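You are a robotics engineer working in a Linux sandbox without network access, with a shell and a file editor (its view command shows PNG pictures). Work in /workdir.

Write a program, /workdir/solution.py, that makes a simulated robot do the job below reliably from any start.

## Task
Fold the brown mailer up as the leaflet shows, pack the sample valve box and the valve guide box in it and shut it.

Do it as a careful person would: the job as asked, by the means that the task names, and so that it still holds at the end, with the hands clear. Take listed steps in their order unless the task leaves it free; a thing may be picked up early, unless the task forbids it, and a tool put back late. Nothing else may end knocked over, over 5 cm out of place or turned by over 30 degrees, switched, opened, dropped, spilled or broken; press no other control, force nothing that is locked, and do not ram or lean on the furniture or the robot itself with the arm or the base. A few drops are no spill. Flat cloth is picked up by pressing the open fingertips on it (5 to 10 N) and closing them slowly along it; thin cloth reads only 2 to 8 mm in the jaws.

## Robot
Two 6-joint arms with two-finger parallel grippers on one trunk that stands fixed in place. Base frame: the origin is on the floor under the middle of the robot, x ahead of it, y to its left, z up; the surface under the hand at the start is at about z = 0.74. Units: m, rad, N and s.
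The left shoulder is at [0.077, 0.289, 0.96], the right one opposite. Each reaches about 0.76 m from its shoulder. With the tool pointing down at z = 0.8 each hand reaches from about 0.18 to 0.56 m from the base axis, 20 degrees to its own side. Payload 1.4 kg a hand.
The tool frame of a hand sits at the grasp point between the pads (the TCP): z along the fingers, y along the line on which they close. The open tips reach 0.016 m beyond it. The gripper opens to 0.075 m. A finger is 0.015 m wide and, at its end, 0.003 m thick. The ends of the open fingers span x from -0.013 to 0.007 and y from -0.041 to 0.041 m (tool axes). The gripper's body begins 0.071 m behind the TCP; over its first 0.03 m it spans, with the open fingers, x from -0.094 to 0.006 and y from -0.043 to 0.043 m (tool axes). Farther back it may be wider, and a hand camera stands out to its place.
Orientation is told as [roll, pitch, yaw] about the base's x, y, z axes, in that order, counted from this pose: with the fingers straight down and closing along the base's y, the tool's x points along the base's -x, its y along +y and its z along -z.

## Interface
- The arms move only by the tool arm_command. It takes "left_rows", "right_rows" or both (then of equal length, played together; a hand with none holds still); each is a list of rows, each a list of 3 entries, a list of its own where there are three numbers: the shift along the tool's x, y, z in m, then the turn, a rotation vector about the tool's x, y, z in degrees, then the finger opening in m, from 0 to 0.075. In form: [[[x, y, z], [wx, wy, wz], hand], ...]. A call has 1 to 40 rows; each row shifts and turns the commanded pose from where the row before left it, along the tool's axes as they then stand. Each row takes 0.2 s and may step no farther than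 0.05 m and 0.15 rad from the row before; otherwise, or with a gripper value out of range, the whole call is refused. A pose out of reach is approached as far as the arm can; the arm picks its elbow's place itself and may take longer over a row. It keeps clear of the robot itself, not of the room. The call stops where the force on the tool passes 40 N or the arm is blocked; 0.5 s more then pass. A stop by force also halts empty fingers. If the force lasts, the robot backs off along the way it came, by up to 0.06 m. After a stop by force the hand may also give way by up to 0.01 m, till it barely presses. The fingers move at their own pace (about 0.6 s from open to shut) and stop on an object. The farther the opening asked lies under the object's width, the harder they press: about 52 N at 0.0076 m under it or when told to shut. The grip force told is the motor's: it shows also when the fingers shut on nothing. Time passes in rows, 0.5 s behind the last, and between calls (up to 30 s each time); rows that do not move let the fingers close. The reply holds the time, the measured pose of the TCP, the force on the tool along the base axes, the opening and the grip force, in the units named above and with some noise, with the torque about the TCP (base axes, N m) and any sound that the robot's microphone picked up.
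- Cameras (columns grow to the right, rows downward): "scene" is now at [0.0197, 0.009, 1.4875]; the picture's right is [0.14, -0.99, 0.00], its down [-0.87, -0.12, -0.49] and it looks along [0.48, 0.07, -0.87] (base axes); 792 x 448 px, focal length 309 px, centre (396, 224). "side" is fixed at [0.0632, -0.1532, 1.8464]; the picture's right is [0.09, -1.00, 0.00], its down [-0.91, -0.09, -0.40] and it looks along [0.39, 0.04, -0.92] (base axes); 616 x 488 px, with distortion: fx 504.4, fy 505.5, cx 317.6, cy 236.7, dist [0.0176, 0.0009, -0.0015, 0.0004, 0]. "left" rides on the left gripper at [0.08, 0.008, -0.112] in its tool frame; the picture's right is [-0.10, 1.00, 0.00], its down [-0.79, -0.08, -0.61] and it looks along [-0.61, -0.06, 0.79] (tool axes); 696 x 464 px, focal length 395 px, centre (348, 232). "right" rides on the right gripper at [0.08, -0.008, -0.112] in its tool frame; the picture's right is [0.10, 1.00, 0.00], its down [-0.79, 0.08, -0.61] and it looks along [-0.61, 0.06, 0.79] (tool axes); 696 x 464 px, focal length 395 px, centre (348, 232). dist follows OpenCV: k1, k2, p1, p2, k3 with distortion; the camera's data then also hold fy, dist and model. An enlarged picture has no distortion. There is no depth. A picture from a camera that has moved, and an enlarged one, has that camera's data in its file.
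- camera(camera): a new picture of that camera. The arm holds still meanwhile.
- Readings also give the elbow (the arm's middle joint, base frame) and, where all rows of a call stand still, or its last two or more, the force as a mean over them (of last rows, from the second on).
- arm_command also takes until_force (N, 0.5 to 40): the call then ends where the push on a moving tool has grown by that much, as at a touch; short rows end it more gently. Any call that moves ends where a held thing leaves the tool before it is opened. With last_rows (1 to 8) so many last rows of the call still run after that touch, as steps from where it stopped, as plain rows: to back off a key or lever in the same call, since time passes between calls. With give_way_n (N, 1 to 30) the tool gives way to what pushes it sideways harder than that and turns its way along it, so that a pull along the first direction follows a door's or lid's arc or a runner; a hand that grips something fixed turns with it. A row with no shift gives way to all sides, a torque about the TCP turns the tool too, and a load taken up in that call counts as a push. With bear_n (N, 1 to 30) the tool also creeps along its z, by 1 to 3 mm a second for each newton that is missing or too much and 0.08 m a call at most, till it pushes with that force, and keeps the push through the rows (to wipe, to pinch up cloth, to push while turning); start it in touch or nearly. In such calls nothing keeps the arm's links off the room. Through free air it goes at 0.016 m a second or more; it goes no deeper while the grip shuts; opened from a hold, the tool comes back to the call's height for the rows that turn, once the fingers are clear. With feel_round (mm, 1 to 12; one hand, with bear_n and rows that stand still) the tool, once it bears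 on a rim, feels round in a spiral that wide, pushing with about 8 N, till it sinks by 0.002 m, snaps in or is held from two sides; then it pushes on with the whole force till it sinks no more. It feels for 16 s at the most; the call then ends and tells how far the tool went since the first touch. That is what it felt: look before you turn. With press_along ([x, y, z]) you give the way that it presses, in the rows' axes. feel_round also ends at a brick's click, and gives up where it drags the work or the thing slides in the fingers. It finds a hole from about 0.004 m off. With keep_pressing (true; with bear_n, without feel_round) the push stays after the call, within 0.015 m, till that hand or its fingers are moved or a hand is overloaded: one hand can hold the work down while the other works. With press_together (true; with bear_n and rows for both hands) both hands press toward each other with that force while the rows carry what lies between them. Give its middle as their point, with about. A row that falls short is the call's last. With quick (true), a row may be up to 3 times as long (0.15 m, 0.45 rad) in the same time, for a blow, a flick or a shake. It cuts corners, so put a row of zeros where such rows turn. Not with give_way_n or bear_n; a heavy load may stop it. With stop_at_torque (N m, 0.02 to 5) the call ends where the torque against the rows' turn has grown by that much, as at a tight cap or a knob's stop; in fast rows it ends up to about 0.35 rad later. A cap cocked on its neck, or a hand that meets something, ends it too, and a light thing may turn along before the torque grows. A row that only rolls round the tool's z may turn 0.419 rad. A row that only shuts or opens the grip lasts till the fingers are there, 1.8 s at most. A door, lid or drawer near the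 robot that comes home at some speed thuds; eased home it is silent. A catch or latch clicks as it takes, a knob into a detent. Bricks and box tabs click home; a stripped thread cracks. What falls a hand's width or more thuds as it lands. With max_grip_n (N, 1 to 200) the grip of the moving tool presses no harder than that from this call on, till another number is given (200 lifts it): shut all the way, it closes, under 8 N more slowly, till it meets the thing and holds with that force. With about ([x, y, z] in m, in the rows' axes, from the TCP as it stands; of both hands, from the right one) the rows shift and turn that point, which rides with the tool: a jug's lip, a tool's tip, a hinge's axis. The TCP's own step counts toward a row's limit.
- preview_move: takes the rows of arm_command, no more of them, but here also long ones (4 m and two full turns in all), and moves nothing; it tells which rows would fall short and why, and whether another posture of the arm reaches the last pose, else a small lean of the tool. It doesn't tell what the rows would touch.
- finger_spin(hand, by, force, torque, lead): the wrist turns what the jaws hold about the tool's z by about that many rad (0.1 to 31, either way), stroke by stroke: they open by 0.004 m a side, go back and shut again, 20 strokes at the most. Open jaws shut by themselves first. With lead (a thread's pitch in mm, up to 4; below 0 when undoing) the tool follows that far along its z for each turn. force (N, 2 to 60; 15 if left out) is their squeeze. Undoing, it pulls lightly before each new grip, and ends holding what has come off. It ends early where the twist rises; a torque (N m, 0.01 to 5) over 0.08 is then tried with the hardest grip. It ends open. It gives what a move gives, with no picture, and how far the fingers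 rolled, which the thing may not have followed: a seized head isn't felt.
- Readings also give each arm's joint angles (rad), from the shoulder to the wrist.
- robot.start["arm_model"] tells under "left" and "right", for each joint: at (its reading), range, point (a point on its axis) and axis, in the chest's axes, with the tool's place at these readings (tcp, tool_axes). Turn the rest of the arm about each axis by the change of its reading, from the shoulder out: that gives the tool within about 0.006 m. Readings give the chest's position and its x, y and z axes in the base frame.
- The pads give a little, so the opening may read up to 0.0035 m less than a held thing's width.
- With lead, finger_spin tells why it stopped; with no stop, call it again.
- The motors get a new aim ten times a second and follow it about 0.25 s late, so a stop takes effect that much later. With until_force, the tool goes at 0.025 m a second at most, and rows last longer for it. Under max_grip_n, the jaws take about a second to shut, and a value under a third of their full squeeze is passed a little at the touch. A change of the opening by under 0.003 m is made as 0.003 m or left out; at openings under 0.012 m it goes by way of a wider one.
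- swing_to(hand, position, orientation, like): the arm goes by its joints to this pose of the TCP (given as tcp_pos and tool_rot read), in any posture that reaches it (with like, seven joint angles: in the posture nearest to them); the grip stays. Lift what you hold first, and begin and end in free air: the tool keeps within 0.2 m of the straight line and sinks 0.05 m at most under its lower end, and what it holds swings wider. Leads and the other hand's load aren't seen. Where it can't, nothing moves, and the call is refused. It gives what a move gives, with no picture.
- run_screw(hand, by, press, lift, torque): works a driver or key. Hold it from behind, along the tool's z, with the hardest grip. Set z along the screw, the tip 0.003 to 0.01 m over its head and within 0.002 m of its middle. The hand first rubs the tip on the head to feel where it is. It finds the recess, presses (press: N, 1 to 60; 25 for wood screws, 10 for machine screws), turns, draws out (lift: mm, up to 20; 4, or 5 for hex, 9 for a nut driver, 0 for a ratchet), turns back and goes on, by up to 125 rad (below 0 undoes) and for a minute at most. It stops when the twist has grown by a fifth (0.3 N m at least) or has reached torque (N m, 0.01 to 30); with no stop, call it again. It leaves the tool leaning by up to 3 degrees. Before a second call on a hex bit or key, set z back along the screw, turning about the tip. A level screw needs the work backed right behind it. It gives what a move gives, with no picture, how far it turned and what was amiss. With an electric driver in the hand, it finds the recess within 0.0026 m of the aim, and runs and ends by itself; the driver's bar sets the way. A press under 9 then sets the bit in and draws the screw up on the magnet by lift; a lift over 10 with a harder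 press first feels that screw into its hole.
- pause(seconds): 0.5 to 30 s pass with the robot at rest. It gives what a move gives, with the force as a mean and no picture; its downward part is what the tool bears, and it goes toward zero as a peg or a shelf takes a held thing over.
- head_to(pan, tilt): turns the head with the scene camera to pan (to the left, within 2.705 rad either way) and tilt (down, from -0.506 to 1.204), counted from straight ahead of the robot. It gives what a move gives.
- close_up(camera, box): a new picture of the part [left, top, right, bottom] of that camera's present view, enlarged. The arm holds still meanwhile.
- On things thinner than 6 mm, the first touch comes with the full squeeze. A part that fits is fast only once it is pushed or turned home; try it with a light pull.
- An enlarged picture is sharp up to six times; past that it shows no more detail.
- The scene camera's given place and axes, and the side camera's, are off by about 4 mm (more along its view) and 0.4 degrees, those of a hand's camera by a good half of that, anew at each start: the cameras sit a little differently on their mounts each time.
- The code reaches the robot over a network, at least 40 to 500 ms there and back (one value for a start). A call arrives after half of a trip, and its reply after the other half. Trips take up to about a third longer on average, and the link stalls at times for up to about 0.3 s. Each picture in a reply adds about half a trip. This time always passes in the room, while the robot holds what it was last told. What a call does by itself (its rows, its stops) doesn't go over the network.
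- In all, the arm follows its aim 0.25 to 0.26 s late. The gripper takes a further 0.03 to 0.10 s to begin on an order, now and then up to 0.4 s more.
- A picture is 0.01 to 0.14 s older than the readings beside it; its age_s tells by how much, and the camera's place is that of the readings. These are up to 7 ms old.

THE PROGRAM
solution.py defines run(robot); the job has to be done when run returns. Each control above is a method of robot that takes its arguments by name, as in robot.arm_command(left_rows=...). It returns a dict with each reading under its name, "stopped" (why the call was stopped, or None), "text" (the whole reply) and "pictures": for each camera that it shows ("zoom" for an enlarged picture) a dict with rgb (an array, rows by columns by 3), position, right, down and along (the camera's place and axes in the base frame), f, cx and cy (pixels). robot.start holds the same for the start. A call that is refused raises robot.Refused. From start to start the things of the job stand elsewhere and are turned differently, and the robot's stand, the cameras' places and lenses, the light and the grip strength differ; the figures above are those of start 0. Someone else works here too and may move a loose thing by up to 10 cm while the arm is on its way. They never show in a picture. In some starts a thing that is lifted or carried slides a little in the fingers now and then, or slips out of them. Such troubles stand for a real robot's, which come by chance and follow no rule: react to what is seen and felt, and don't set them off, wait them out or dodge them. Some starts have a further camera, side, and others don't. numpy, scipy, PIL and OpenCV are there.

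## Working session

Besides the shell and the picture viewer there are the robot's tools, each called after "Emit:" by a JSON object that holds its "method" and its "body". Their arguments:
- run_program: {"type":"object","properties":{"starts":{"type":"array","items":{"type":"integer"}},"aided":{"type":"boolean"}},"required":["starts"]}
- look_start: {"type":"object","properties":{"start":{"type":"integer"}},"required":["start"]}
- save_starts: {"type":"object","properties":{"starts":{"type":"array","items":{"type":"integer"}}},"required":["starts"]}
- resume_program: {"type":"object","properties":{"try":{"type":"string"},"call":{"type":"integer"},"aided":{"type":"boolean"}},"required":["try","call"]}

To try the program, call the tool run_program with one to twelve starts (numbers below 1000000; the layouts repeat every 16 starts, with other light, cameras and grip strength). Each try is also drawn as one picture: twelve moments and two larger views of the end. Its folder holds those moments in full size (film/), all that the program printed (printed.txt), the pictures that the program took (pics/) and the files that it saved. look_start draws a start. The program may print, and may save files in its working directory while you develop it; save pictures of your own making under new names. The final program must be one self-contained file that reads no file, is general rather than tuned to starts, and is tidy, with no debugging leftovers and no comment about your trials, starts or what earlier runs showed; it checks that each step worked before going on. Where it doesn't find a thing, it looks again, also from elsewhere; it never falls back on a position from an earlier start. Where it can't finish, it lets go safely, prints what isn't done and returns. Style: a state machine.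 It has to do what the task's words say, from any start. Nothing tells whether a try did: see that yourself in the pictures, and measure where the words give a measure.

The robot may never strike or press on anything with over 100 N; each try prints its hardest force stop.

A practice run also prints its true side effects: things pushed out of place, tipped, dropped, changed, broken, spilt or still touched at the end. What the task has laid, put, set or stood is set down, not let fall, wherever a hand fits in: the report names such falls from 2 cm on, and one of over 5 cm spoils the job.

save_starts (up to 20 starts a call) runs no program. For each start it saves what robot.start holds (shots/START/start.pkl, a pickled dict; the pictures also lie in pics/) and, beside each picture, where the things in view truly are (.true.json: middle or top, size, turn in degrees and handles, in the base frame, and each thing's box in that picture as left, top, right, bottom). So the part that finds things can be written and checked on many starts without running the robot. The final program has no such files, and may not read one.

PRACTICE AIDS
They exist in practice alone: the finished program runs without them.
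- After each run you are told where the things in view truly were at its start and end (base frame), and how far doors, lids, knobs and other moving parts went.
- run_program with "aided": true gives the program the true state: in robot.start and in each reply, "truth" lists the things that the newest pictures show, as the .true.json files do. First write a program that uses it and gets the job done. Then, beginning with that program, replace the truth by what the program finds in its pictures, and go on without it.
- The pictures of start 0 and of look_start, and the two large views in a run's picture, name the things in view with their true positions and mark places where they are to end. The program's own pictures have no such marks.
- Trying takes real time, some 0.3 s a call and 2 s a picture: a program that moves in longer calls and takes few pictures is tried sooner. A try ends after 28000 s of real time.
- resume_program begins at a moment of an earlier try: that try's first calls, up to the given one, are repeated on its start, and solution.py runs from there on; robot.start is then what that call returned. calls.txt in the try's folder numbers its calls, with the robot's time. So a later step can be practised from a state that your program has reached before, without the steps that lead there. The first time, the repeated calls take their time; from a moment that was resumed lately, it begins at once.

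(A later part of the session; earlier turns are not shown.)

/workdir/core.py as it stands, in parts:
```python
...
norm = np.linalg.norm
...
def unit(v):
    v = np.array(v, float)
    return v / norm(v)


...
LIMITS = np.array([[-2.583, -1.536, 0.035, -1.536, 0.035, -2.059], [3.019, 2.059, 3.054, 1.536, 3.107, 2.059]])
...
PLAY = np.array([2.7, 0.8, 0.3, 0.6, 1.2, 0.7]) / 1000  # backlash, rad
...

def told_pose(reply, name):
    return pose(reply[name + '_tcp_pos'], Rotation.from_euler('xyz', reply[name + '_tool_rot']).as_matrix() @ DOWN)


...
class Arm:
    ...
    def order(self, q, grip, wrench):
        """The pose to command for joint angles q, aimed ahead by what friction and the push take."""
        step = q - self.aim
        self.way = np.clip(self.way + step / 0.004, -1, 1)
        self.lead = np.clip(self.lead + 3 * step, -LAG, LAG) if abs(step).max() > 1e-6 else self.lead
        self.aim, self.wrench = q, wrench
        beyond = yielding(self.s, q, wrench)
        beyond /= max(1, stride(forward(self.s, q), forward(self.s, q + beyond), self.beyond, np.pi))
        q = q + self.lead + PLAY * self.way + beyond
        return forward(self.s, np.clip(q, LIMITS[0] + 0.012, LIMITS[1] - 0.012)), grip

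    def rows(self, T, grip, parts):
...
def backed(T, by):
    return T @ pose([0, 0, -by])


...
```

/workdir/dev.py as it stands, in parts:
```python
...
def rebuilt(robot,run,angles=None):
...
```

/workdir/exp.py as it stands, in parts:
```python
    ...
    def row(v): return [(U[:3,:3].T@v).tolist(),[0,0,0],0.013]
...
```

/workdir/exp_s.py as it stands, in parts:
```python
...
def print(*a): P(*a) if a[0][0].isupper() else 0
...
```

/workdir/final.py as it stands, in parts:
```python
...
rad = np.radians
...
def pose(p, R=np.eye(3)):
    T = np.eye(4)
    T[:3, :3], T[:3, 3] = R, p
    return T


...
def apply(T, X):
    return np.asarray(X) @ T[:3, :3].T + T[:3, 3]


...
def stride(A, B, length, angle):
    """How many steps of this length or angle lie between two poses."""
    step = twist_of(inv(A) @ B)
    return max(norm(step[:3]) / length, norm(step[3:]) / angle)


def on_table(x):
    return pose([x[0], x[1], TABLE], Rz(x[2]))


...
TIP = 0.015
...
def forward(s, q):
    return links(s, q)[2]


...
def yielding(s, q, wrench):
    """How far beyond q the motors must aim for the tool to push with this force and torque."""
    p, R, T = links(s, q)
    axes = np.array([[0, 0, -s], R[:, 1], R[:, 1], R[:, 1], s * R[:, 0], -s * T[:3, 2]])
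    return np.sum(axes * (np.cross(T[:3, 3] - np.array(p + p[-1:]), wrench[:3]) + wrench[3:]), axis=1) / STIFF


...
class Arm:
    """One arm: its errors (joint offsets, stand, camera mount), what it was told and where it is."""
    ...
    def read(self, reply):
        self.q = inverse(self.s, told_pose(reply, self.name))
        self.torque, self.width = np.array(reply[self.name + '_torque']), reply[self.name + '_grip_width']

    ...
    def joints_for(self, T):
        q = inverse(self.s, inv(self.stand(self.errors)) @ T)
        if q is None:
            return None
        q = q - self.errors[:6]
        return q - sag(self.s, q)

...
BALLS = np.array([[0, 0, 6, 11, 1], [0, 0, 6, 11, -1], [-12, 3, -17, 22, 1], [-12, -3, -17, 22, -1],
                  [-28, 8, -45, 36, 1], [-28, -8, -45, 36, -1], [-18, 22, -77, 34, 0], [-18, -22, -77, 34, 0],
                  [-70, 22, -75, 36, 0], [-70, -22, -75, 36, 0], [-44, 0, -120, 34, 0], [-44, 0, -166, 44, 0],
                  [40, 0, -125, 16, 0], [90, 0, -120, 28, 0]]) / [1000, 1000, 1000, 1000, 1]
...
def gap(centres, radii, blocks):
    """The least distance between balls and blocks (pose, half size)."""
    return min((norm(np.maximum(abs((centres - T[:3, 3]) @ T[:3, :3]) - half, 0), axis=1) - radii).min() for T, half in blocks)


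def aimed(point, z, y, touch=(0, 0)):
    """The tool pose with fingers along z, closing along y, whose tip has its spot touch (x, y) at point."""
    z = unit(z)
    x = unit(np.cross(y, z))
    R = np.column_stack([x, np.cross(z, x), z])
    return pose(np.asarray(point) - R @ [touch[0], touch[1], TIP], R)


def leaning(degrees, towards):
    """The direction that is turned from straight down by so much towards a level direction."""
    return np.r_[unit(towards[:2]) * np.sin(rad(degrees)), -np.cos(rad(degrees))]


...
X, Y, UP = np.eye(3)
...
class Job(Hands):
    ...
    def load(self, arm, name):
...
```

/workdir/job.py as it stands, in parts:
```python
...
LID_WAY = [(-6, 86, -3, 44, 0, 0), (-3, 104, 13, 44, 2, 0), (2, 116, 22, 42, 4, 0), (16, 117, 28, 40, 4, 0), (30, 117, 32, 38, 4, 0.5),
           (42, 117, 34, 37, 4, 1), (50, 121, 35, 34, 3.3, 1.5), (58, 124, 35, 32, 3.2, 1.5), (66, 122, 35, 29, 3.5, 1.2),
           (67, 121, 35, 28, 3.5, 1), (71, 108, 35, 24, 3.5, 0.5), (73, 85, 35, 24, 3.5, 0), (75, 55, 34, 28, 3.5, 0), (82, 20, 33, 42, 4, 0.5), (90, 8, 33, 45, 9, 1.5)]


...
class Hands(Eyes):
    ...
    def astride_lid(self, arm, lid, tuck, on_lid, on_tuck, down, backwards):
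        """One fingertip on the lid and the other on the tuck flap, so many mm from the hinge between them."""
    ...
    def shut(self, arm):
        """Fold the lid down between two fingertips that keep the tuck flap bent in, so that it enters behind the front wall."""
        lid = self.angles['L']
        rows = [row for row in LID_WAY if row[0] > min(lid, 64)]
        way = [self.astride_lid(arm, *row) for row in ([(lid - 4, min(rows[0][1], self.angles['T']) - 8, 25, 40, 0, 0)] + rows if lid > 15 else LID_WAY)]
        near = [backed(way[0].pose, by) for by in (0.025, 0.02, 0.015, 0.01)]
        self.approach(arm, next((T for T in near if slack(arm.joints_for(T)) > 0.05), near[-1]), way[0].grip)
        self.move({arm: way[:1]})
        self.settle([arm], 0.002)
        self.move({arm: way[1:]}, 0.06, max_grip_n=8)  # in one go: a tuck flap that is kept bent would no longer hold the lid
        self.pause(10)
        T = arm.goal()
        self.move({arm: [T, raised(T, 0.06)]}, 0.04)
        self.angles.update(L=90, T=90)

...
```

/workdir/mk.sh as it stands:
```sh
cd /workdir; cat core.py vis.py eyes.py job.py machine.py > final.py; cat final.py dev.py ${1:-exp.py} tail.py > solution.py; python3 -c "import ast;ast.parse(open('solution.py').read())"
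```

```bash
cd /workdir; cat dev.py; cat exp.py exp_p.py exp_s.py exp_full.py tail.py; cat ss.sh rs.sh sm.sh lv.py; ls runs | tail -30
```

```text
import pickle,sys,time
np.set_printoptions(precision=3,suppress=True,linewidth=200)
def P(*a):
    with open('out.txt','a') as f: f.write(' '.join(map(str,a))+'\n')
class Spy:
    def __init__(s,robot,n=0,known=None): s.r=robot; s.n=n; s.start=robot.start; s.Refused=robot.Refused; s.known=known or {}; s.t=0; s.g=None; s.log=[]; s.note(robot.start); s.tag=''
    def note(s,r):
        for t in r.get('truth',[]): s.known[t['name']]=t
        s.truth=list(s.known.values())
    def __getattr__(s,k):
        f=getattr(s.r,k)
        def g(**kw):
            s.n+=1; s.tag=where(); r=f(**kw); s.note(r); s.t=r.get('t',s.t)
            for a in r:
                if a in('stopped','text','t','taken','truth','pictures','chest position','chest axes','head pan, tilt','stops so far') or a.startswith('left') or a.startswith('right') or 'times' in a: continue
                if a=='heard' and str(r[a]).count('click')==0 and 'thud' not in str(r[a]) and 'crack' not in str(r[a]): continue
                P('  ~',s.n,s.tag,a[:40],str(r[a])[:60])
            if s.g is not None and 'left_tcp_pos' in r:
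                h={}
                for n,a in s.g.arms.items(): h[n]=(a.tool_at(inverse(a.s,told_pose(r,n)),a.way),r[n+'_grip_width'],a.goal(),r[n+'_wrist_force'],r[n+'_finger_force'])
                pickle.dump(dict(n=s.n,hands=h,truth=s.truth,M=s.g.M,boxes=dict(s.g.boxes),tag=s.tag,t=s.t,raw={n:(inverse(a.s,a.told),inverse(a.s,told_pose(r,n)),r[n+'_wrist_force'],r[n+'_torque']) for n,a in s.g.arms.items()}),open('log.pkl','ab'))
            return r
        return g
SHORT={'front wall':'F','back wall':'B','lid':'L','tuck flap':'T','front ear':'FE','back ear':'BE','outer wall':'O','wall top':'T','inner wall':'I','lid wing':'W'}
def truth_angles(tr):
    o={}
    for t in tr:
        if 'now' in t:
            n=t['name'][13:]; p=''
            for w in('left ','right '):
                if n.startswith(w): p=w[0]; n=n[len(w):]
            o[p+SHORT.get(n,n)]=t['now']
    return o
def truth_M(tr):
    t=[t for t in tr if t['name']=='brown mailer']
    return on_table([*t[0]['centre'][:2],rad(t[0]['yaw'])]) if t else None
def truth_boxes(tr): return {t['name']:pose(t['centre'],Rz(rad(t['yaw']))) for t in tr if t['name'] in('sample valve box','valve guide box')}
def angs(tr,only=None):
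    o=['%s=%.0f'%kv for kv in sorted(truth_angles(tr).items()) if abs(kv[1])>1.5 and (only is None or kv[0] in only)]
    return ' '.join(o+['M(%d %d %d)%d/%d'%(t['centre'][0]*1e3,t['centre'][1]*1e3,t['centre'][2]*1e3-741,t['yaw'],t['tilt']) for t in tr if t['name']=='brown mailer'])
def where():
    f=sys._getframe(2); o=[]
    while f:
        n=f.f_code.co_name
        if n in vars(Hands) or n in('travel','see_box','see_blank','see_mailer','learn_arm'): o.append(n)
        f=f.f_back
    return '<'.join(o[:3])
def save(g,tag):
    r=g.robot; d={k:v for k,v in g.__dict__.items() if k not in('arms','left','right','robot','reply','wide')}; d['pan']=None
    pickle.dump((r.n,r.known,d,{n:a.__dict__ for n,a in g.arms.items()}),open('st_%s.pkl'%tag,'wb'))
def load(robot,run,tag):
    n,known,d,arms=pickle.load(open('/workdir/runs/%s/st_%s.pkl'%(run,tag),'rb')); g=Dev.__new__(Dev); g.__dict__.update(d); g.robot=Spy(robot,n,known); g.arms={}; g.reply=robot.start
    for k,v in arms.items(): a=Arm.__new__(Arm); a.beyond=BEYOND; a.__dict__.update(v); g.arms[k]=a
    g.left,g.right=g.arms['left'],g.arms['right']; g.robot.g=g; g.tries=Counter()
    if isinstance(g.packed,set): g.packed={k:pose([0.02,0.025,0.013]) for k in g.packed}
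    return g
def fresh(robot):
    g=Dev(Spy(robot)); g.robot.g=g; return g
CHEAT=False; MAXTRY=99
def fmt(a): return ' '.join('%s=%.0f'%kv for kv in a.items() if abs(kv[1])>1.5)
def dM(A,B): return '(%.0f %.0f %.1f)'%tuple(flat_of(inv(A)@B)*[1e3,1e3,57.3])
class Dev(Job):
    shift=np.eye(4)
    def enlarged(g,points):
        v=Job.enlarged(g,points); g.zoomed=g.robot.n; return v
    def see_blank(g):
        Job.see_blank(g); T=truth_M(g.robot.truth)
        if T is not None: g.shift=g.M@inv(T)
    def see_mailer(g,choices):
        T=truth_M(g.robot.truth); prior=(g.M,dict(g.angles))
        try: Job.see_mailer(g,choices)
        except Stuck:
            if not CHEAT: raise
            P('   vision stuck')
        if T is None: return
        T=g.shift@truth_M(g.robot.truth); ta=truth_angles(g.robot.truth)
        pickle.dump(dict(n=g.zoomed,prior=prior,choices=choices,M=T,angles=ta,mounting=g.mounting,boxes={k:g.shift@v for k,v in truth_boxes(g.robot.truth).items()}),open('looks.pkl','ab'))
        off={k:g.angles[k]-v for k,v in ta.items() if k in g.angles and abs(g.angles[k]-v)>5}
        P('   vis',dM(T,g.M),fmt(off))
        if CHEAT: g.M=T; g.angles={k:(lambda v:v*(abs(v)>1.5))(ta.get(k,0)) for k in PANELS}
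    def approach(g,arm,T,grip=None):
        g.travel(arm,T,grip); a=likeness(g.mailer_view())(g.M,g.angles).share
        if a>0.045: P('   approach',where(),'%.2f'%a)
        if a>0.08: raise Stuck('the mailer is no longer where it was seen')
    def see_lid(g,arm,choices):
        try: Job.see_lid(g,arm,choices)
        finally: P('   lid',fmt({k:g.angles[k] for k in 'LT'}),angs(g.robot.truth,['L','T']))
    def see_box(g,name):
        Job.see_box(g,name); T=truth_boxes(g.robot.truth).get(name)
        if T is not None: P('   box',name[:6],dM(g.shift@T,g.boxes[name]),'at',T[:3,3]) if stride(pose((g.shift@T)[:3,3]),pose(g.boxes[name][:3,3]),0.004,1)>1 else 0
    def attempt(g,action):
        try: action()
        except (Stuck,g.robot.Refused) as e:
            import traceback; P('  BROKE',g.robot.n,str(e)[:130],'<'.join(f.name for f in traceback.extract_tb(e.__traceback__)[1:5])); return False
        return True
    def step(g,state):
        n=g.robot.n; save(g,n); before=truth_angles(g.robot.truth)
        if getattr(g,'until','') and g.until in state.task or g.tries[state.task]>MAXTRY: raise SystemExit
        ok=Job.step(g,state); now=truth_angles(g.robot.truth) or g.angles; before=before or getattr(g,'seen',{}); g.seen=dict(now)
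        P('%d %s: %s %s t%d'%(n,state.task[:28],' '.join('%s=%.0f'%(k,v) for k,v in now.items() if abs(v-before.get(k,0))>2.5),'(%.0f %.0f %.0f)'%tuple(flat_of(g.M)*[1e3,1e3,57.3]) if g.M is not None else '',g.robot.t)); return ok
    def survey(g):
        Job.survey(g); t=[t for t in g.robot.truth if 'leaflet' in t['name']]
        P('   leaflet',flat_of(g.leaflet[0]),'%.2f'%g.leaflet[1][1],[(x['centre'][:2],x['yaw']) for x in t])
def rebuilt(robot,run,angles=None):
    errors,mounting,sights=pickle.load(open('/workdir/runs/%s/rebuilt.pkl'%run,'rb')); g=fresh(robot); g.mounting=mounting; g.sights=sights; g.surveyed=True
    for k,a in g.arms.items(): a.errors=errors[k]; a.aim=a.joints_for(a.home()); g.retell(a)
    g.leaflet=find_leaflet(g.head_view()) or g.leaflet
    tr=g.robot.truth; g.M=truth_M(tr); ta=truth_angles(tr); P('truth',angs(tr))
    g.angles={**dict.fromkeys(PANELS,90),'base':0,'F':88,'B':88,'L':0,'T':75,'lW':95,'rW':97,**(angles or {})}; P([t['name'] for t in tr])
    g.packed={k:inv(g.M)@v for k,v in truth_boxes(tr).items()}; P({k:flat_of(v)*[1e3,1e3,57.3] for k,v in g.packed.items()})
    g.packed={k:g.packed.get(k,pose([0.02,0.025,0.013])) for k in SIZES}
    g.look([]); return g
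def run(robot):
    errors=pickle.load(open('/workdir/runs/064_start221/rebuilt.pkl','rb'))[0]; a=Arm('left',robot.start); a.errors=errors['left']
    M=on_table([0.368,0.006,rad(-92)]); T=M@aimed([-0.089,0.024,0.012],leaning(46,Y),-X,(0.006,0)); q=a.joints_for(T); F=-22*UP
    b=yielding(a.s,q,np.r_[F,np.cross(T[:3,:3]@[0,0,TIP],F)]); b/=max(1,stride(forward(a.s,q),forward(a.s,q+b),0.125,np.pi)); U=forward(a.s,q+b); P(U,apply(U,[0.09,0,-0.12]))
    def row(v): return [(U[:3,:3].T@v).tolist(),[0,0,0],0.013]
    for dy in(0,-0.06):
      for dx in(-0.03,-0.015,0,0.01,0.02,0.03,0.04,0.05,0.06):
        r=robot.preview_move(left_rows=[row(np.array([0,0,-0.03])),row(np.array([dx,dy,0]))]+[row(np.array([0,0,0.005]))]*36); P(dx,dy,r['text'][:130].replace('\n',' | '))
def run(robot):
    s=Spy(robot); P({k:v for k,v in robot.start.items() if k.startswith('left')})
    errors,mounting,sights=pickle.load(open('/workdir/runs/%s/rebuilt.pkl'%RUN,'rb'))
    s.camera(camera='scene'); s.camera(camera='left'); 
    s.close_up(camera='scene',box=[280,130,520,330])
    P(angs(s.truth)); a=Arm('left',robot.start); a.errors=errors['left']; M=truth_M(s.truth); T=inv(M)@a.tool()
    P('tips',[apply(T,[0.004,k*a.width/2,TIP])*1000 for k in (1,-1)])
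CHEAT=False
def print(*a): P(*a) if a[0][0].isupper() else 0
def run(robot):
    g=rebuilt(robot,RUN) if CALL is None else load(robot,RUN,CALL)
    g.M=g.M@pose(np.array(OFF)/1000); g.approach=lambda *a: (g.travel(*a),g.mailer_view())
    g.shut(g.left); P(angs(g.robot.truth,['L','T','B','rW','lW']))
CHEAT=False
def print(*a): P(*a) if a[0][0].isupper() else 0
def run(robot): fresh(robot).run()
_run=run
def run(robot):
    import traceback
    try: _run(robot)
    except SystemExit: P('until')
    except Exception as e: P('EXC',type(e).__name__,str(e)[:200],[(f.name,f.lineno) for f in traceback.extract_tb(e.__traceback__)][1:7])
# sh ss.sh RUN CALL OFF
cd /workdir; (echo "RUN='$1'; CALL=$2; OFF=$3"; cat exp_s.py) > exp.py; sh mk.sh
# sh rs.sh RUN CALL [until] [cheat]
cd /workdir; cat > exp.py <<F
CHEAT=${4:-True}
def print(*a): P(*a) if a[0][0].isupper() else 0
def run(robot):
    g=load(robot,'$1',$2); g.until='$3'; g.run()
F
sh mk.sh
# sh sm.sh RUN : the unusual lines of each try
for d in runs/$1_*; do echo "== $d"; grep -v -E "left the tool|heard click|leaflet" $d/out.txt | awk '/^   vis/ {n=split($0,a,/[() ]+/); if (n<=6 && a[3]^2+a[4]^2<6) next} /^[0-9]+ / {k=$0; sub(/^[0-9]+ /,"",k); sub(/:.*/,"",k); if (k!=last && !bad && k !~ /^shut/) {last=k; next}; last=k; bad=0} /BROKE/ {bad=1} {print}' | cut -c1-${2:-190}; done
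import sys,pickle
exec(open('/workdir/L.py').read())
def logs(d):
    f=open(d+'/log.pkl','rb'); o=[]
    while True:
        try: o.append(pickle.load(f))
        except EOFError: return o
if __name__=='__main__':
    import subprocess
    d=subprocess.check_output(['sh','last.sh']).decode().strip() if sys.argv[1]=='-' else sorted(glob.glob('/workdir/runs/'+sys.argv[1].replace('_','_start')))[-1]
    if sys.argv[2][0]=='r':
        eye=eval(sys.argv[2][1:] or '(-650,-450,450)'); E={e['n']:e for e in logs(d)}; ims=[]
        for n in map(int,sys.argv[3:]):
            e=E[max(k for k in E if k<=n)]; h={k:v[:2] for k,v in e['hands'].items()}; an=truth_angles(e['truth'])
            ims.append(render(h,e['M'],an,eye=eye,size=(420,320),f=900,text='%d %s'%(e['n'],e['tag']))); print(e['n'],clearances(h,e['M'],an))
        sheet(ims,3); sys.exit()
    a,b=int(sys.argv[2]),int(sys.argv[3]); only=sys.argv[4].split(',') if len(sys.argv)>4 else None; hands=sys.argv[5] if len(sys.argv)>5 else 'lr'; M0=None
    def v(x): return ','.join('%d'%round(k) for k in x)
    for e in logs(d):
        if a<=e['n']<=b and 'travel' not in e['tag']:
            s='%d %s'%(e['n'],e['tag'][:7]); Mi=inv(e['M'])
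            for h,(T,w,G,F,ff) in e['hands'].items():
                if h[0] in hands and (abs(T[1,3])<0.47 or T[2,3]<0.95): s+=' %s(%s) e%s F%s w%.1f/%d'%(h[0].upper(),v(apply(Mi@T,[0,0,TIP])*1000),v(Mi[:3,:3]@(T-G)[:3,3]*1000),v(Mi[:3,:3]@F),w*1000,ff)
            t=[t for t in e['truth'] if t['name']=='brown mailer']; Mt=truth_M(e['truth']); M0=Mt if M0 is None else M0
            an=truth_angles(e['truth']); print(s,' '.join('%s=%.0f'%(k,an[k]) for k in only or an if k in an and (only or abs(an[k])>1.5)),'M',v(flat_of(inv(M0)@Mt)*[1e3,1e3,57.3]),'^%d'%t[0]['tilt'] if t[0]['tilt'] else '')
063_start212
063_start213
063_start214
063_start215
063_start216
063_start217
064_start218
064_start219
064_start220
064_start221
064_start222
064_start223
064_start224
064_start225
064_start226
064_start227
065_start226
066_start226
067_start226
068_start226
069_start226
070_start226
071_start203
072_start203
073_start203
074_start203
075_start226
076_start226
077_start221
078_start221
```

```bash
cd /workdir; cat runs/078_start221/out.txt; echo; cat runs/077_start221/out.txt | head -40; sed -n 400,425p runs/064_start221/calls.txt | cut -c1-260; cat runs/064_start221/printed.txt | tail -20; sed -n 250,262p job.py
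```

```text
[[-0.876  0.08   0.475  0.293]
 [ 0.141  0.986  0.094  0.142]
 [-0.46   0.149 -0.875  0.713]
 [ 0.     0.     0.     1.   ]] [0.157 0.144 0.776]
-0.03 0 left hand would fall short: row 8, 9, 10, 11, 12, 13, 14, 15, 16, 17, 18, 19, 20, 21, 22, 23, 24, 25, 26, 27, 28, 29, 30, 31, 32, 
-0.015 0 left hand would fall short: row 9, 10, 11, 12, 13, 14, 15, 16, 17, 18, 19, 20, 21, 22, 23, 24, 25, 26, 27, 28, 29, 30, 31, 32, 33,
0 0 left hand would fall short: row 9, 10, 11, 12, 13, 14, 15, 16, 17, 18, 19, 20, 21, 22, 23, 24, 25, 26, 27, 28, 29, 30, 31, 32, 33,
0.01 0 left hand would fall short: row 10, 11, 12, 13, 14, 15, 16, 17, 18, 19, 20, 21, 22, 23, 24, 25, 26, 27, 28, 29, 30, 31, 32, 33, 34
0.02 0 left hand would fall short: row 14, 15, 16, 17, 18, 19, 20, 21, 22, 23, 24, 25, 26, 27, 28, 29, 30, 31, 32, 33, 34, 35, 36, 37, 38
0.03 0 every row is in reach
0.04 0 every row is in reach
0.05 0 every row is in reach
0.06 0 every row is in reach
-0.03 -0.06 left hand would fall short: row 2, 3, 8, 9, 10, 11, 12, 13, 14, 15, 16, 17, 18, 19, 20, 21, 22, 23, 24, 25, 26, 27, 28, 29, 30, 31
-0.015 -0.06 left hand would fall short: row 9, 10, 11, 12, 13, 14, 15, 16, 17, 18, 19, 20, 21, 22, 23, 24, 25, 26, 27, 28, 29, 30, 31, 32, 33,
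0 -0.06 left hand would fall short: row 9, 10, 11, 12, 13, 14, 15, 16, 17, 18, 19, 20, 21, 22, 23, 24, 25, 26, 27, 28, 29, 30, 31, 32, 33,
0.01 -0.06 left hand would fall short: row 10, 11, 12, 13, 14, 15, 16, 17, 18, 19, 20, 21, 22, 23, 24, 25, 26, 27, 28, 29, 30, 31, 32, 33, 34
0.02 -0.06 left hand would fall short: row 14, 15, 16, 17, 18, 19, 20, 21, 22, 23, 24, 25, 26, 27, 28, 29, 30, 31, 32, 33, 34, 35, 36, 37, 38
0.03 -0.06 every row is in reach
0.04 -0.06 every row is in reach
0.05 -0.06 every row is in reach
0.06 -0.06 every row is in reach

t: 904.7
left_tcp_pos: [0.3649, 0.0833, 0.7674]
left_tool_rot: [-0.089, -0.796, 0.018]
left_wrist_force: [-0.1, -0.4, 24.3]
left_torque: [0.0, 1.21, 0.0]
left_grip_width: 0.0135
left_finger_force: 1.0
left_joint angles: [0.752, 0.457, 0.0, 2.456, -0.461, 2.018, 0.571]
left_elbow: [0.16, 0.207, 1.1972]
left hand out of reach, approached as far as the arm can: row 1 (row 1: the arm would meet the robot's body; short by 0.019 m and 0.052 rad)
right_tcp_pos: [0.3025, -0.0315, 0.795]
right_tool_rot: [0.062, -0.721, 1.455]
right_wrist_force: [0.0, -2.5, 19.7]
right_torque: [0.21, -0.02, 0.02]
right_grip_width: 0.0027
right_finger_force: 33.5
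right_joint angles: [0.665, 0.36, 0.0, 2.328, -0.056, 1.033, -0.672]
right_elbow: [0.1489, -0.23, 1.207]
left joints allow a turn about the tool's z of: [0.0, -1.571]
chest position: [-0.0003, -0.0001, 0.9601]
chest axes: [[1.0, 0.0, 0.0005], [0.0, 1.0, 0.
[0, 0, 0] [0, 0, 0] every row is in reach
[np.float64(0.04), np.float64(0.0), np.float64(0.0)] [0, 0, 0] every row is in reach
[np.float64(0.0), np.float64(0.04), np.float64(0.0)] [0, 0, 0] left hand would fall short: row 1 (row 1: the arm would meet the robot's body; short by 0.041 m and 0.0 rad; no clear posture reaches the last pose from here; it does with the tool turned by [0.017, 0.262, 0.035] rad about the base axes)
[np.float64(0.0), np.float64(0.0), np.float64(0.04)] [0, 0, 0] every row is in reach
[np.float64(-0.04), np.float64(-0.0), np.float64(-0.0)] [0, 0, 0] left hand would fall short: row 1 (row 1: the arm would meet the robot's body; short by 0.041 m and 0.0 rad; another posture of the arm reaches the last pose)
[np.float64(-0.0), np.float64(-0.04), np.float64(-0.0)] [0, 0, 0] every row is in reach
[np.float64(-0.0), np.float64(-0.0), np.float64(-0.04)] [0, 0, 0] left hand would fall short: row 1 (row 1: the arm would meet the robot's body; short by 0.041 m and 0.0 rad; no clear posture reaches the last pose from here; it does with the tool turned by [0.052, 0.506, 0.087] rad about the base axes)
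[0, 0, 0] [np.float64(7.0), np.float64(0.0), np.float64(0.0)] left hand would fall short: row 1 (row 1: the arm would meet the robot's body; short by 0.0 m and 0.105 rad; no clear posture reaches the last pose from here; it does with the tool turned by [-0.227, 0.035, -0.122] rad about the base axes)
[0, 0, 0] [np.float64(0.0), np.float64(7.0), np.float64(0.0)] left hand would fall short: row 1 (row 1: the arm would meet the robot's body; short by 0.0 m and 0.122 rad; no clear posture reaches the last pose from here; it does with the tool turned by [-0.157, 0.209, -0.035] rad about the base axes)
[0, 0, 0] [np.float64(0.0), np.float64(0.0), np.float64(7.0)] left hand would fall short: row 1 (row 1: the arm would meet the robot's body; short by 0.0 m and 0.122 rad; no clear posture reaches the last pose from here; it does with the tool turned by [0.052, 0.244, 0.052] rad about the base axes)
[0, 0, 0] [np.float64(-7.0), np.float64(-0.0), np.float64(-0.0)] every row is in reach
[0, 0, 0] [np.float64(-0.0), np.float64(-7.0), np.float64(-0.0)] every row is in reach
[0, 0, 0] [np.float64(-0.0), np.float64(-0.0), np.float64(-7.0)] every row is in reach
400 878.1 s arm_command
401 879.0 s arm_command
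402 880.4 s arm_command
403 882.4 s arm_command
404 883.3 s arm_command
405 884.5 s arm_command
406 888.6 s arm_command
407 892.0 s arm_command
408 893.7 s arm_command
409 895.7 s arm_command
410 897.9 s arm_command
411 899.4 s arm_command
412 900.8 s arm_command
413 902.1 s arm_command
414 903.9 s arm_command
415 904.7 s arm_command
416 905.5 s arm_command
417 906.2 s arm_command
418 907.0 s arm_command
419 907.8 s arm_command
420 908.5 s arm_command
421 909.3 s arm_command
422 910.1 s arm_command
423 910.9 s arm_command
bring the mailer within reach
bring the mailer within reach
get to know the left arm well
get to know the right arm well
crease the front wall
crease the front wall
crease the front wall
raise the front wall
lift the edge of the tuck flap
raise the back wall
bring the mailer within reach
fold in the right ears
fold in the left ears
roll the right side wall home
roll the left side wall home
  broke off: a move was cut short: row 1 (row 1: the arm would meet the robot's body; short by 0.034 m and 0.122 rad)
  broke off: a move was cut short: row 1 (row 1: the arm would meet the robot's body; short by 0.038 m and 0.122 rad)
  broke off: a move was cut short: row 1 (row 1: the arm would meet the robot's body; short by 0.045 m and 0.122 rad)
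  broke off: a move was cut short: row 1 (row 1: the arm would meet the robot's body; short by 0.043 m and 0.122 rad)
Not done: roll the left side wall home; pack the valve guide box; pack the sample valve box; fold the tuck flap; fold the right wing of the lid; fold the left wing of the lid; shut the lid
        rise = [self.behind_side(arm, a, 0, np.interp(a, (30, 90), (52, 35)), np.interp(a, (20, 90), (0, 25)), -30) for a in steps(0, 90, 10)]
        over = [self.behind_side(arm, 90, a, np.interp(a, (0, 70), (35, 0)), np.interp(a, (0, 60), (25, 40)), np.interp(a, (0, 80), (-30, 0)))
                for a in steps(10, 80, 10)]
        edge = self.M @ pose([-side * 0.093, 0, 0])
        self.move({holder: [held, edge @ pose([0, 0, 0], Ry(-side * rad(5.5))) @ inv(edge) @ held]}, 0.05)
        try:
            self.wedge(arm, rise[0].pose, side * X)
        finally:
            self.move({holder: [held]}, 0.05)
        self.move({holder: [Go(held, None, -16 * UP)]})
        self.move({arm: rise})
        self.move({arm: over}, 0.08)
        self.move({arm: [self.behind_side(arm, 90, 80, 0, 40, 0, 56)]}, 0.025)
```

```bash
cd /workdir; cat L.py | head -30; cat rt.py | head -20; cat > t17.py <<'F'
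exec(open('/workdir/L.py').read())
import pickle,glob
BODY=(pose([0,0,0.86]),[0.155,0.44,0.05])
def headroom(T): return gap(apply(T,BALLS[-1:,:3]),0,[BODY])
E=[]
for f in sorted(glob.glob('runs/064_*/rebuilt.pkl')): E.append((f[5:17],pickle.load(open(f,'rb'))[0]))
for d in sorted(glob.glob('runs/06[23]_*')):
    fs=sorted(glob.glob(d+'/st_*.pkl'),key=lambda f:int(f.split('_')[-1][:-4]))
    n,known,dd,arms=pickle.load(open(fs[-1],'rb')); E.append((d[5:],{k:v['errors'] for k,v in arms.items()}))
start=pickle.load(open('shots/0/start.pkl','rb'))
for name,errors in E:
  for side in ('left','right'):
    a=Arm(side,start); a.errors=errors[side]; sd=-a.s
    M=on_table([0.368,0.006,rad(-92)]); T=M@aimed([sd*0.089,0.024,0.012],leaning(46,Y),-X,(0.006,0)); q=a.joints_for(T); o=[]
    for f in (0,5,10,14,18,22,30):
        F=-f*UP+3*M[:3,0]*sd*(f>0)
        b=yielding(a.s,q,np.r_[F,np.cross(T[:3,:3]@[0,0,TIP],F)]); b/=max(1,stride(forward(a.s,q),forward(a.s,q+b),0.125,np.pi)); U=forward(a.s,q+b); c=apply(U,[0.09,0,-0.12])
        o.append('(%d,%d)%d'%(c[0]*1e3,c[2]*1e3,headroom(U)*1e3))
    print(name,side[0],' '.join(o))
F
python3 t17.py
```

```text
from PIL import Image
import json,glob,time,sys
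for _f in('final','dev','geo'): exec(open('/workdir/%s.py'%_f).read())
def loadpic(p):
    p=p.replace('.png',''); c=json.load(open(p+'.json')); c['rgb']=np.array(Image.open(p+'.png').convert('RGB')); return c
class R0: start={}; Refused=Exception
def ck(run,tag): return load(R0(),run,tag)
def over(c,v,M,ang):
    im=c['rgb'].copy(); l=paint(v,M,ang); e=(l!=np.roll(l,1,0))|(l!=np.roll(l,1,1)); im[e]=(255,0,255); return im
def cls(c,v):
    im=c['rgb']//4
    for m,col in((v.bench,(0,120,0)),(v.card,(200,160,100)),(v.white,(255,255,255)),(v.blue,(0,0,255)),(v.orange,(255,60,0))): im[m]=col
    return im
# reach test: min joint slack and room to stand/leaflet per operation, over calibrated arms and tray offsets
exec(open('/workdir/L.py').read())
R0.start={'truth':[]}
CK=[('058_start%d'%s) for s in(1,3,4,5,7,9)]+['055_start0','055_start2','055_start8']
def last_ck(run): return max(int(p.split('_')[-1][:-4]) for p in glob.glob('/workdir/runs/%s/st_*.pkl'%run))
class Rec(Dev):
    def note(g,a,T,grip=0):
        q=a.joints_for(T); s=slack(q); g.sl=min(g.sl,s)
        if q is not None: c,r=balls(a,q,grip); g.rm=min(g.rm,gap(c[:-1],r[:-1],STAND)); g.lf,g.who=min((g.lf,getattr(g,'who','')),(gap(c,r,[g.leaflet]),where()+str(np.argmin([gap(c[i:i+1],r[i:i+1],[g.leaflet]) for i in range(len(r))])))); a.aim=a.q=q
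    def travel(g,a,T,grip=None): g.note(a,T)
    def move(g,plans,*a,**k):
        for arm,p in plans.items():
            for go in p: g.note(arm,go.pose if isinstance(go,Go) else go)
    def settle(g,*a,**k): pass
    def pause(g,s): pass
    def go_home(g,*a): pass
    def wedge(g,arm,T,out): g.note(arm,raised(pose(g.M[:3,:3]@out*0.04)@T,0.04)); g.note(arm,T)
    def push_round(g,arm,way,free): g.move({arm:way})
UPA={k:90 for k in PANELS}; UPA.update(L=0,T=18,lW=0,rW=0,base=0); EAR=dict(dict.fromkeys(PANELS,0),F=86,B=80,T=18); SD=dict(EAR,lFE=90,rFE=90,lBE=90,rBE=90)
OPS={'earR':(EAR,lambda g:g.fold_ears(g.right)),'earL':(EAR,lambda g:g.fold_ears(g.left)),'sideR':(SD,lambda g:g.fold_side(g.right)),'sideL':(SD,lambda g:g.fold_side(g.left)),
064_start219 l (236,786)84 (213,777)66 (194,774)52 (179,774)43 (167,775)36 (165,775)36 (163,775)35
064_start219 r (227,787)76 (204,777)59 (186,774)48 (172,772)41 (159,773)37 (157,773)36 (155,773)36
064_start220 l (236,790)83 (213,780)65 (193,777)50 (178,776)40 (167,776)35 (166,776)35 (164,777)34
064_start220 r (231,788)79 (208,778)62 (190,774)50 (176,773)42 (163,773)37 (162,773)36 (160,773)36
064_start221 l (230,790)77 (207,780)60 (187,776)46 (172,775)38 (162,775)35 (160,775)34 (158,775)34
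064_start221 r (230,786)79 (207,776)62 (189,773)50 (175,772)42 (162,772)37 (161,772)37 (159,773)37
064_start222 l (229,789)77 (206,780)59 (187,777)45 (171,777)36 (160,778)32 (158,778)31 (156,778)31
064_start222 r (228,789)76 (205,777)60 (187,773)48 (173,772)42 (161,771)38 (160,772)38 (158,772)37
064_start226 l (234,789)81 (211,778)64 (191,774)51 (176,773)42 (165,773)38 (164,773)37 (162,773)37
064_start226 r (230,789)78 (207,777)61 (188,774)49 (174,772)41 (162,772)37 (161,772)37 (159,773)37
062_start203 l (247,785)95 (223,776)76 (204,773)61 (189,772)50 (177,772)43 (176,773)42 (174,773)41
062_start203 r (239,787)87 (215,776)69 (197,772)56 (182,771)47 (170,771)41 (168,771)40 (166,771)40
062_start204 l (239,788)87 (216,779)68 (196,775)53 (181,775)43 (170,775)37 (169,775)37 (167,775)36
062_start204 r (234,787)82 (211,776)65 (193,773)53 (179,771)45 (166,771)39 (165,771)39 (163,772)38
062_start205 l (232,789)80 (209,778)63 (189,774)49 (174,773)40 (163,774)36 (162,774)36 (160,774)35
062_start205 r (234,786)83 (211,775)66 (193,772)54 (179,771)46 (167,771)40 (165,771)40 (163,771)39
062_start206 l (243,788)90 (219,777)72 (200,774)57 (184,773)46 (174,773)41 (172,773)40 (170,773)39
062_start206 r (241,788)88 (217,776)70 (198,772)57 (183,771)48 (171,770)42 (170,771)41 (168,771)41
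063_start210 l (230,788)78 (207,777)61 (187,773)48 (172,772)40 (161,773)37 (160,773)37 (158,773)36
063_start210 r (225,788)73 (202,777)57 (184,774)46 (170,772)40 (157,772)37 (156,772)37 (154,773)36
063_start211 l (249,785)97 (226,777)78 (207,774)62 (192,774)51 (178,775)42 (177,775)41 (175,775)40
063_start211 r (235,789)83 (212,777)66 (194,773)53 (179,772)45 (168,772)40 (167,772)39 (165,772)39
063_start212 l (239,785)87 (216,777)69 (197,774)55 (182,773)45 (169,774)38 (168,774)38 (166,774)37
063_start212 r (236,784)85 (213,775)67 (195,772)55 (181,771)46 (168,772)40 (165,772)39 (163,772)38
063_start213 l (236,790)83 (212,780)64 (193,777)50 (178,776)40 (168,777)35 (167,777)34 (165,777)33
063_start213 r (229,787)77 (206,777)60 (187,774)48 (173,773)41 (160,773)37 (159,773)36 (157,773)36
063_start214 l (236,784)85 (214,775)68 (195,772)55 (181,771)46 (168,772)39 (167,772)39 (165,772)38
063_start214 r (235,783)84 (212,776)66 (195,773)54 (181,773)45 (168,773)38 (164,774)36 (162,774)36
063_start215 l (241,785)90 (219,776)72 (200,773)58 (186,772)49 (173,772)41 (172,772)41 (170,772)40
063_start215 r (234,785)83 (211,776)65 (193,774)52 (179,773)43 (165,773)37 (163,774)36 (161,774)36
063_start216 l (245,785)93 (222,775)75 (203,772)61 (188,771)51 (175,771)43 (174,771)43 (172,771)42
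063_start216 r (240,783)89 (216,774)71 (198,771)58 (184,770)49 (170,770)42 (169,770)41 (167,770)41
063_start217 l (242,785)91 (219,777)72 (201,774)58 (186,774)47 (173,775)39 (172,775)38 (170,775)37
063_start217 r (238,784)87 (215,774)70 (197,770)57 (183,769)49 (169,769)42 (167,770)41 (165,770)41
```

```bash
cd /workdir; cat sub.py; python3 - <<'F'
exec(open('sub.py').read())
import re
s=open('core.py').read()
old='''        q = q + self.lead + PLAY * self.way + beyond
        return forward(self.s, np.clip(q, LIMITS[0] + 0.012, LIMITS[1] - 0.012)), grip
'''
new='''        plain, T = (forward(self.s, np.clip(q + self.lead + PLAY * self.way + more, LIMITS[0] + 0.012, LIMITS[1] - 0.012)) for more in (0, beyond))
        # The robot refuses an aim that has the hand's camera near its body, though the hand does not get there.
        away = from_body(T)
        return pose(unit(away + 1e-9) * max(0, min(0.041, norm(from_body(plain))) - norm(away))) @ T, grip
'''
assert old in s; s=s.replace(old,new)
old='''def told_pose(reply, name):'''
new='''def from_body(T):
    """The shortest way from the plate that carries the arms to the camera of a hand at T."""
    camera = apply(T, [0.09, 0, -0.12])
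    return camera - np.clip(camera, [-0.155, -0.44, 0.81], [0.155, 0.44, 0.91])


def told_pose(reply, name):'''
assert old in s; s=s.replace(old,new,1)
open('core.py','w').write(s)
s=open('job.py').read()
old=s[s.index("        lid = self.angles['L']\n        rows = [row"):s.index("        near = [backed(way[0].pose, by)")]
new='''        lid, rows = self.angles['L'], LID_WAY
        if lid > 72:  # the tuck flap is in, and the lid needs only to be pressed home
            rows = [(lid - 6, 20, 33, 42, 0, 0)] + LID_WAY[-2:]
        elif lid > 15:
            rows = [(lid - 4, self.angles['T'] - 8, 25, 40, 0, 0)] + [row for row in LID_WAY if row[0] > min(lid, 64)]
        way = [self.astride_lid(arm, *row) for row in rows]
'''
s=s.replace(old,new)
s=s.replace('''           (67, 121, 35, 28, 3.5, 1), (71, 108, 35, 24, 3.5, 0.5), (73, 85, 35, 24, 3.5, 0), (75, 55, 34, 28, 3.5, 0), (82, 20, 33, 42, 4, 0.5), (90, 8, 33, 45, 9, 1.5)]''','''           (67, 121, 35, 28, 3.5, 1), (71, 108, 35, 24, 3.5, 0.5), (73, 85, 35, 24, 3.5, 0), (75, 55, 34, 28, 3.5, 0),
           (82, 20, 33, 42, 4, 0.5), (90, 8, 33, 45, 9, 1.5)]''')
open('job.py','w').write(s)
F
sh mk.sh; cat fake.py | head -70
```

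```text
def sub(f,*pairs):
    s=open(f).read()
    for a,b in zip(pairs[::2],pairs[1::2]):
        assert s.count(a)==1,(f,a,s.count(a)); s=s.replace(a,b)
    open(f,'w').write(s)
def between(f,a,b,new):
    s=open(f).read(); i=s.index(a); j=s.index(b,i) if b else len(s); open(f,'w').write(s[:i]+new+s[j:])
# offline dry run of the state machine: python3 fake.py START [clearance mm]; vision is stubbed, steps are taken to succeed
import sys,pickle,os,json
from PIL import Image
src=open('/workdir/solution.py').read(); G={'__name__':'x'}; exec(src,G); exec(open('/workdir/geo.py').read(),G); G['Image']=Image; globals().update({k:v for k,v in G.items() if k[:2]!='__' and k!='print'})
os.chdir('/tmp')
for f in('log.pkl','out.txt','looks.pkl'): os.path.exists(f) and os.remove(f)
G['save']=lambda *a:None
class Refused(Exception): pass
class Fake:
    Refused=Refused
    def __init__(s,n):
        s.start=pickle.load(open('/workdir/shots/%d/start.pkl'%n,'rb')); s.start['truth']=[]
        for c in('scene','side','left','right'):
            p='/workdir/shots/%d/pics/000_%s.true.json'%(n,c)
            if os.path.exists(p): t=json.load(open(p)); s.start['truth']+=t if isinstance(t,list) else t['things']
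        s.T={a:told_pose(s.start,a) for a in SIDE}; s.w={a:0.075 for a in SIDE}; s.box=0
    def rep(s):
        r={'stopped':None,'t':0,'heard':'click'*(where().startswith('latch')),'pictures':{**s.start['pictures'],'zoom':s.start['pictures']['scene']}}
        for a in SIDE:
            r[a+'_tcp_pos']=s.T[a][:3,3]; r[a+'_tool_rot']=Rotation.from_matrix(s.T[a][:3,:3]@DOWN).as_euler('xyz'); r[a+'_wrist_force']=[0,0,0]; r[a+'_grip_width']=max(s.w[a],s.box); r[a+'_finger_force']=0; r[a+'_torque']=[0,0,0]
        return r
    def swing_to(s,hand,position,orientation,like):
        s.T[hand]=pose(position,Rotation.from_euler('xyz',orientation).as_matrix()@DOWN); return s.rep()
    def arm_command(s,**k):
        s.box={12:0.039,35:0.003}.get(k['max_grip_n'],0) if 'max_grip_n' in k else s.box
        for a in SIDE:
            for r in k.get(a+'_rows',[]):
                assert norm(r[0])<=0.05 and norm(rad(r[1]))<=0.15 and 0<=r[2]<=0.075,r
                s.T[a]=s.T[a]@twist(np.r_[r[0],rad(r[1])]); s.w[a]=r[2]
        return s.rep()
    def __getattr__(s,k): return lambda **kw:s.rep()
f=Fake(int(sys.argv[1])); D=G['Dev']; tr=f.start['truth']
G['LAG'][:]=0; G['PLAY'][:]=0; G['yielding']=lambda *a:np.zeros(6)
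G['find_leaflet']=lambda v:(pose([0.611,-0.474,0.873],Rz(rad(-10))),[0.1,0.24,0.135]) if sys.argv[1]=='10' else (pose([0.75,-0.45,0.873]),[0.1,0.24,0.135])
def sb(g):
    if g.M is None: g.M=truth_M(tr)
def sx(g,name): g.boxes.setdefault(name,truth_boxes(tr)[name])
def sl(g,goal,_o=G['Hands'].slide_blank): _o(g,goal); g.M=goal
def la(g,arm,count):
    n=sum(bool(g.way_to(arm,T,0.075)) for T in g.viewpoints(arm,count)); g.sights[arm.name]+=[0]*n
D.see_blank=sb; D.see_box=sx; D.see_mailer=lambda g,c:g.mailer_view(*itertools.chain(*c)); D.slide_blank=sl; D.learn_arm=la
G['fit_box']=lambda v,n,B:(B,1); G['likeness']=lambda v:lambda *a:Rating(0,0,0); G['fit_mailer']=lambda v,M,a,c:(M,a,0)
if os.environ.get('PRE'): exec(os.environ['PRE'],G)
if len(sys.argv)>2:
    REP={}; lim=float(sys.argv[2])/1000; only=sys.argv[3:]
    def fo(g,paths,*a,_o=G['Rig'].follow,**k):
        key=where()
        if REP.get('key')!=key: flush(); REP['key']=key
        if not only or any(o in key for o in only):
          for marks in list(zip(*paths.values()))[::-1][::2]:
            h={n:(x.goal(),max(x.grip,0.003)) for n,x in g.arms.items()}
            for x,m in zip(paths,marks): h[x.name]=(x.tool_at(m[0],np.zeros(6)),m[1])
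            for kk,v in clearances(h,g.M,g.angles,lim).items() if g.M is not None else ():
                if kk[0] in[x.name[0] for x in paths] or kk[2]=='LEFT': REP.setdefault('c',{})[kk]=min(v,REP.get('c',{}).get(kk,99))
        return _o(g,paths,*a,**k)
    def flush():
        if REP.get('c'): P('    ',REP['key'],' '.join('%s.%s/%s=%d'%(*k,v) for k,v in REP['c'].items() if not(k[1]=='tip' and k[2] in('table','base'))))
        REP.clear()
    G['Rig'].follow=fo
G['run'](f); print(open('out.txt').read())
```

```bash
cd /workdir; sh mk.sh exp_full.py; timeout 500 python3 fake.py 3 2>&1 | tail -8; cp final.py solution.py; cp final.py final_079.py
```

```text
205 pack the valve guide box:  (372 8 -91) t0
223 pack the sample valve box:  (372 8 -91) t0
241 fold the tuck flap:  (372 8 -91) t0
275 fold the left wing of the li:  (372 8 -91) t0
   lid L=90 T=90 M(282 46 0)-86/0
301 shut the lid:  (372 8 -91) t0
The mailer is folded, packed and shut.
```

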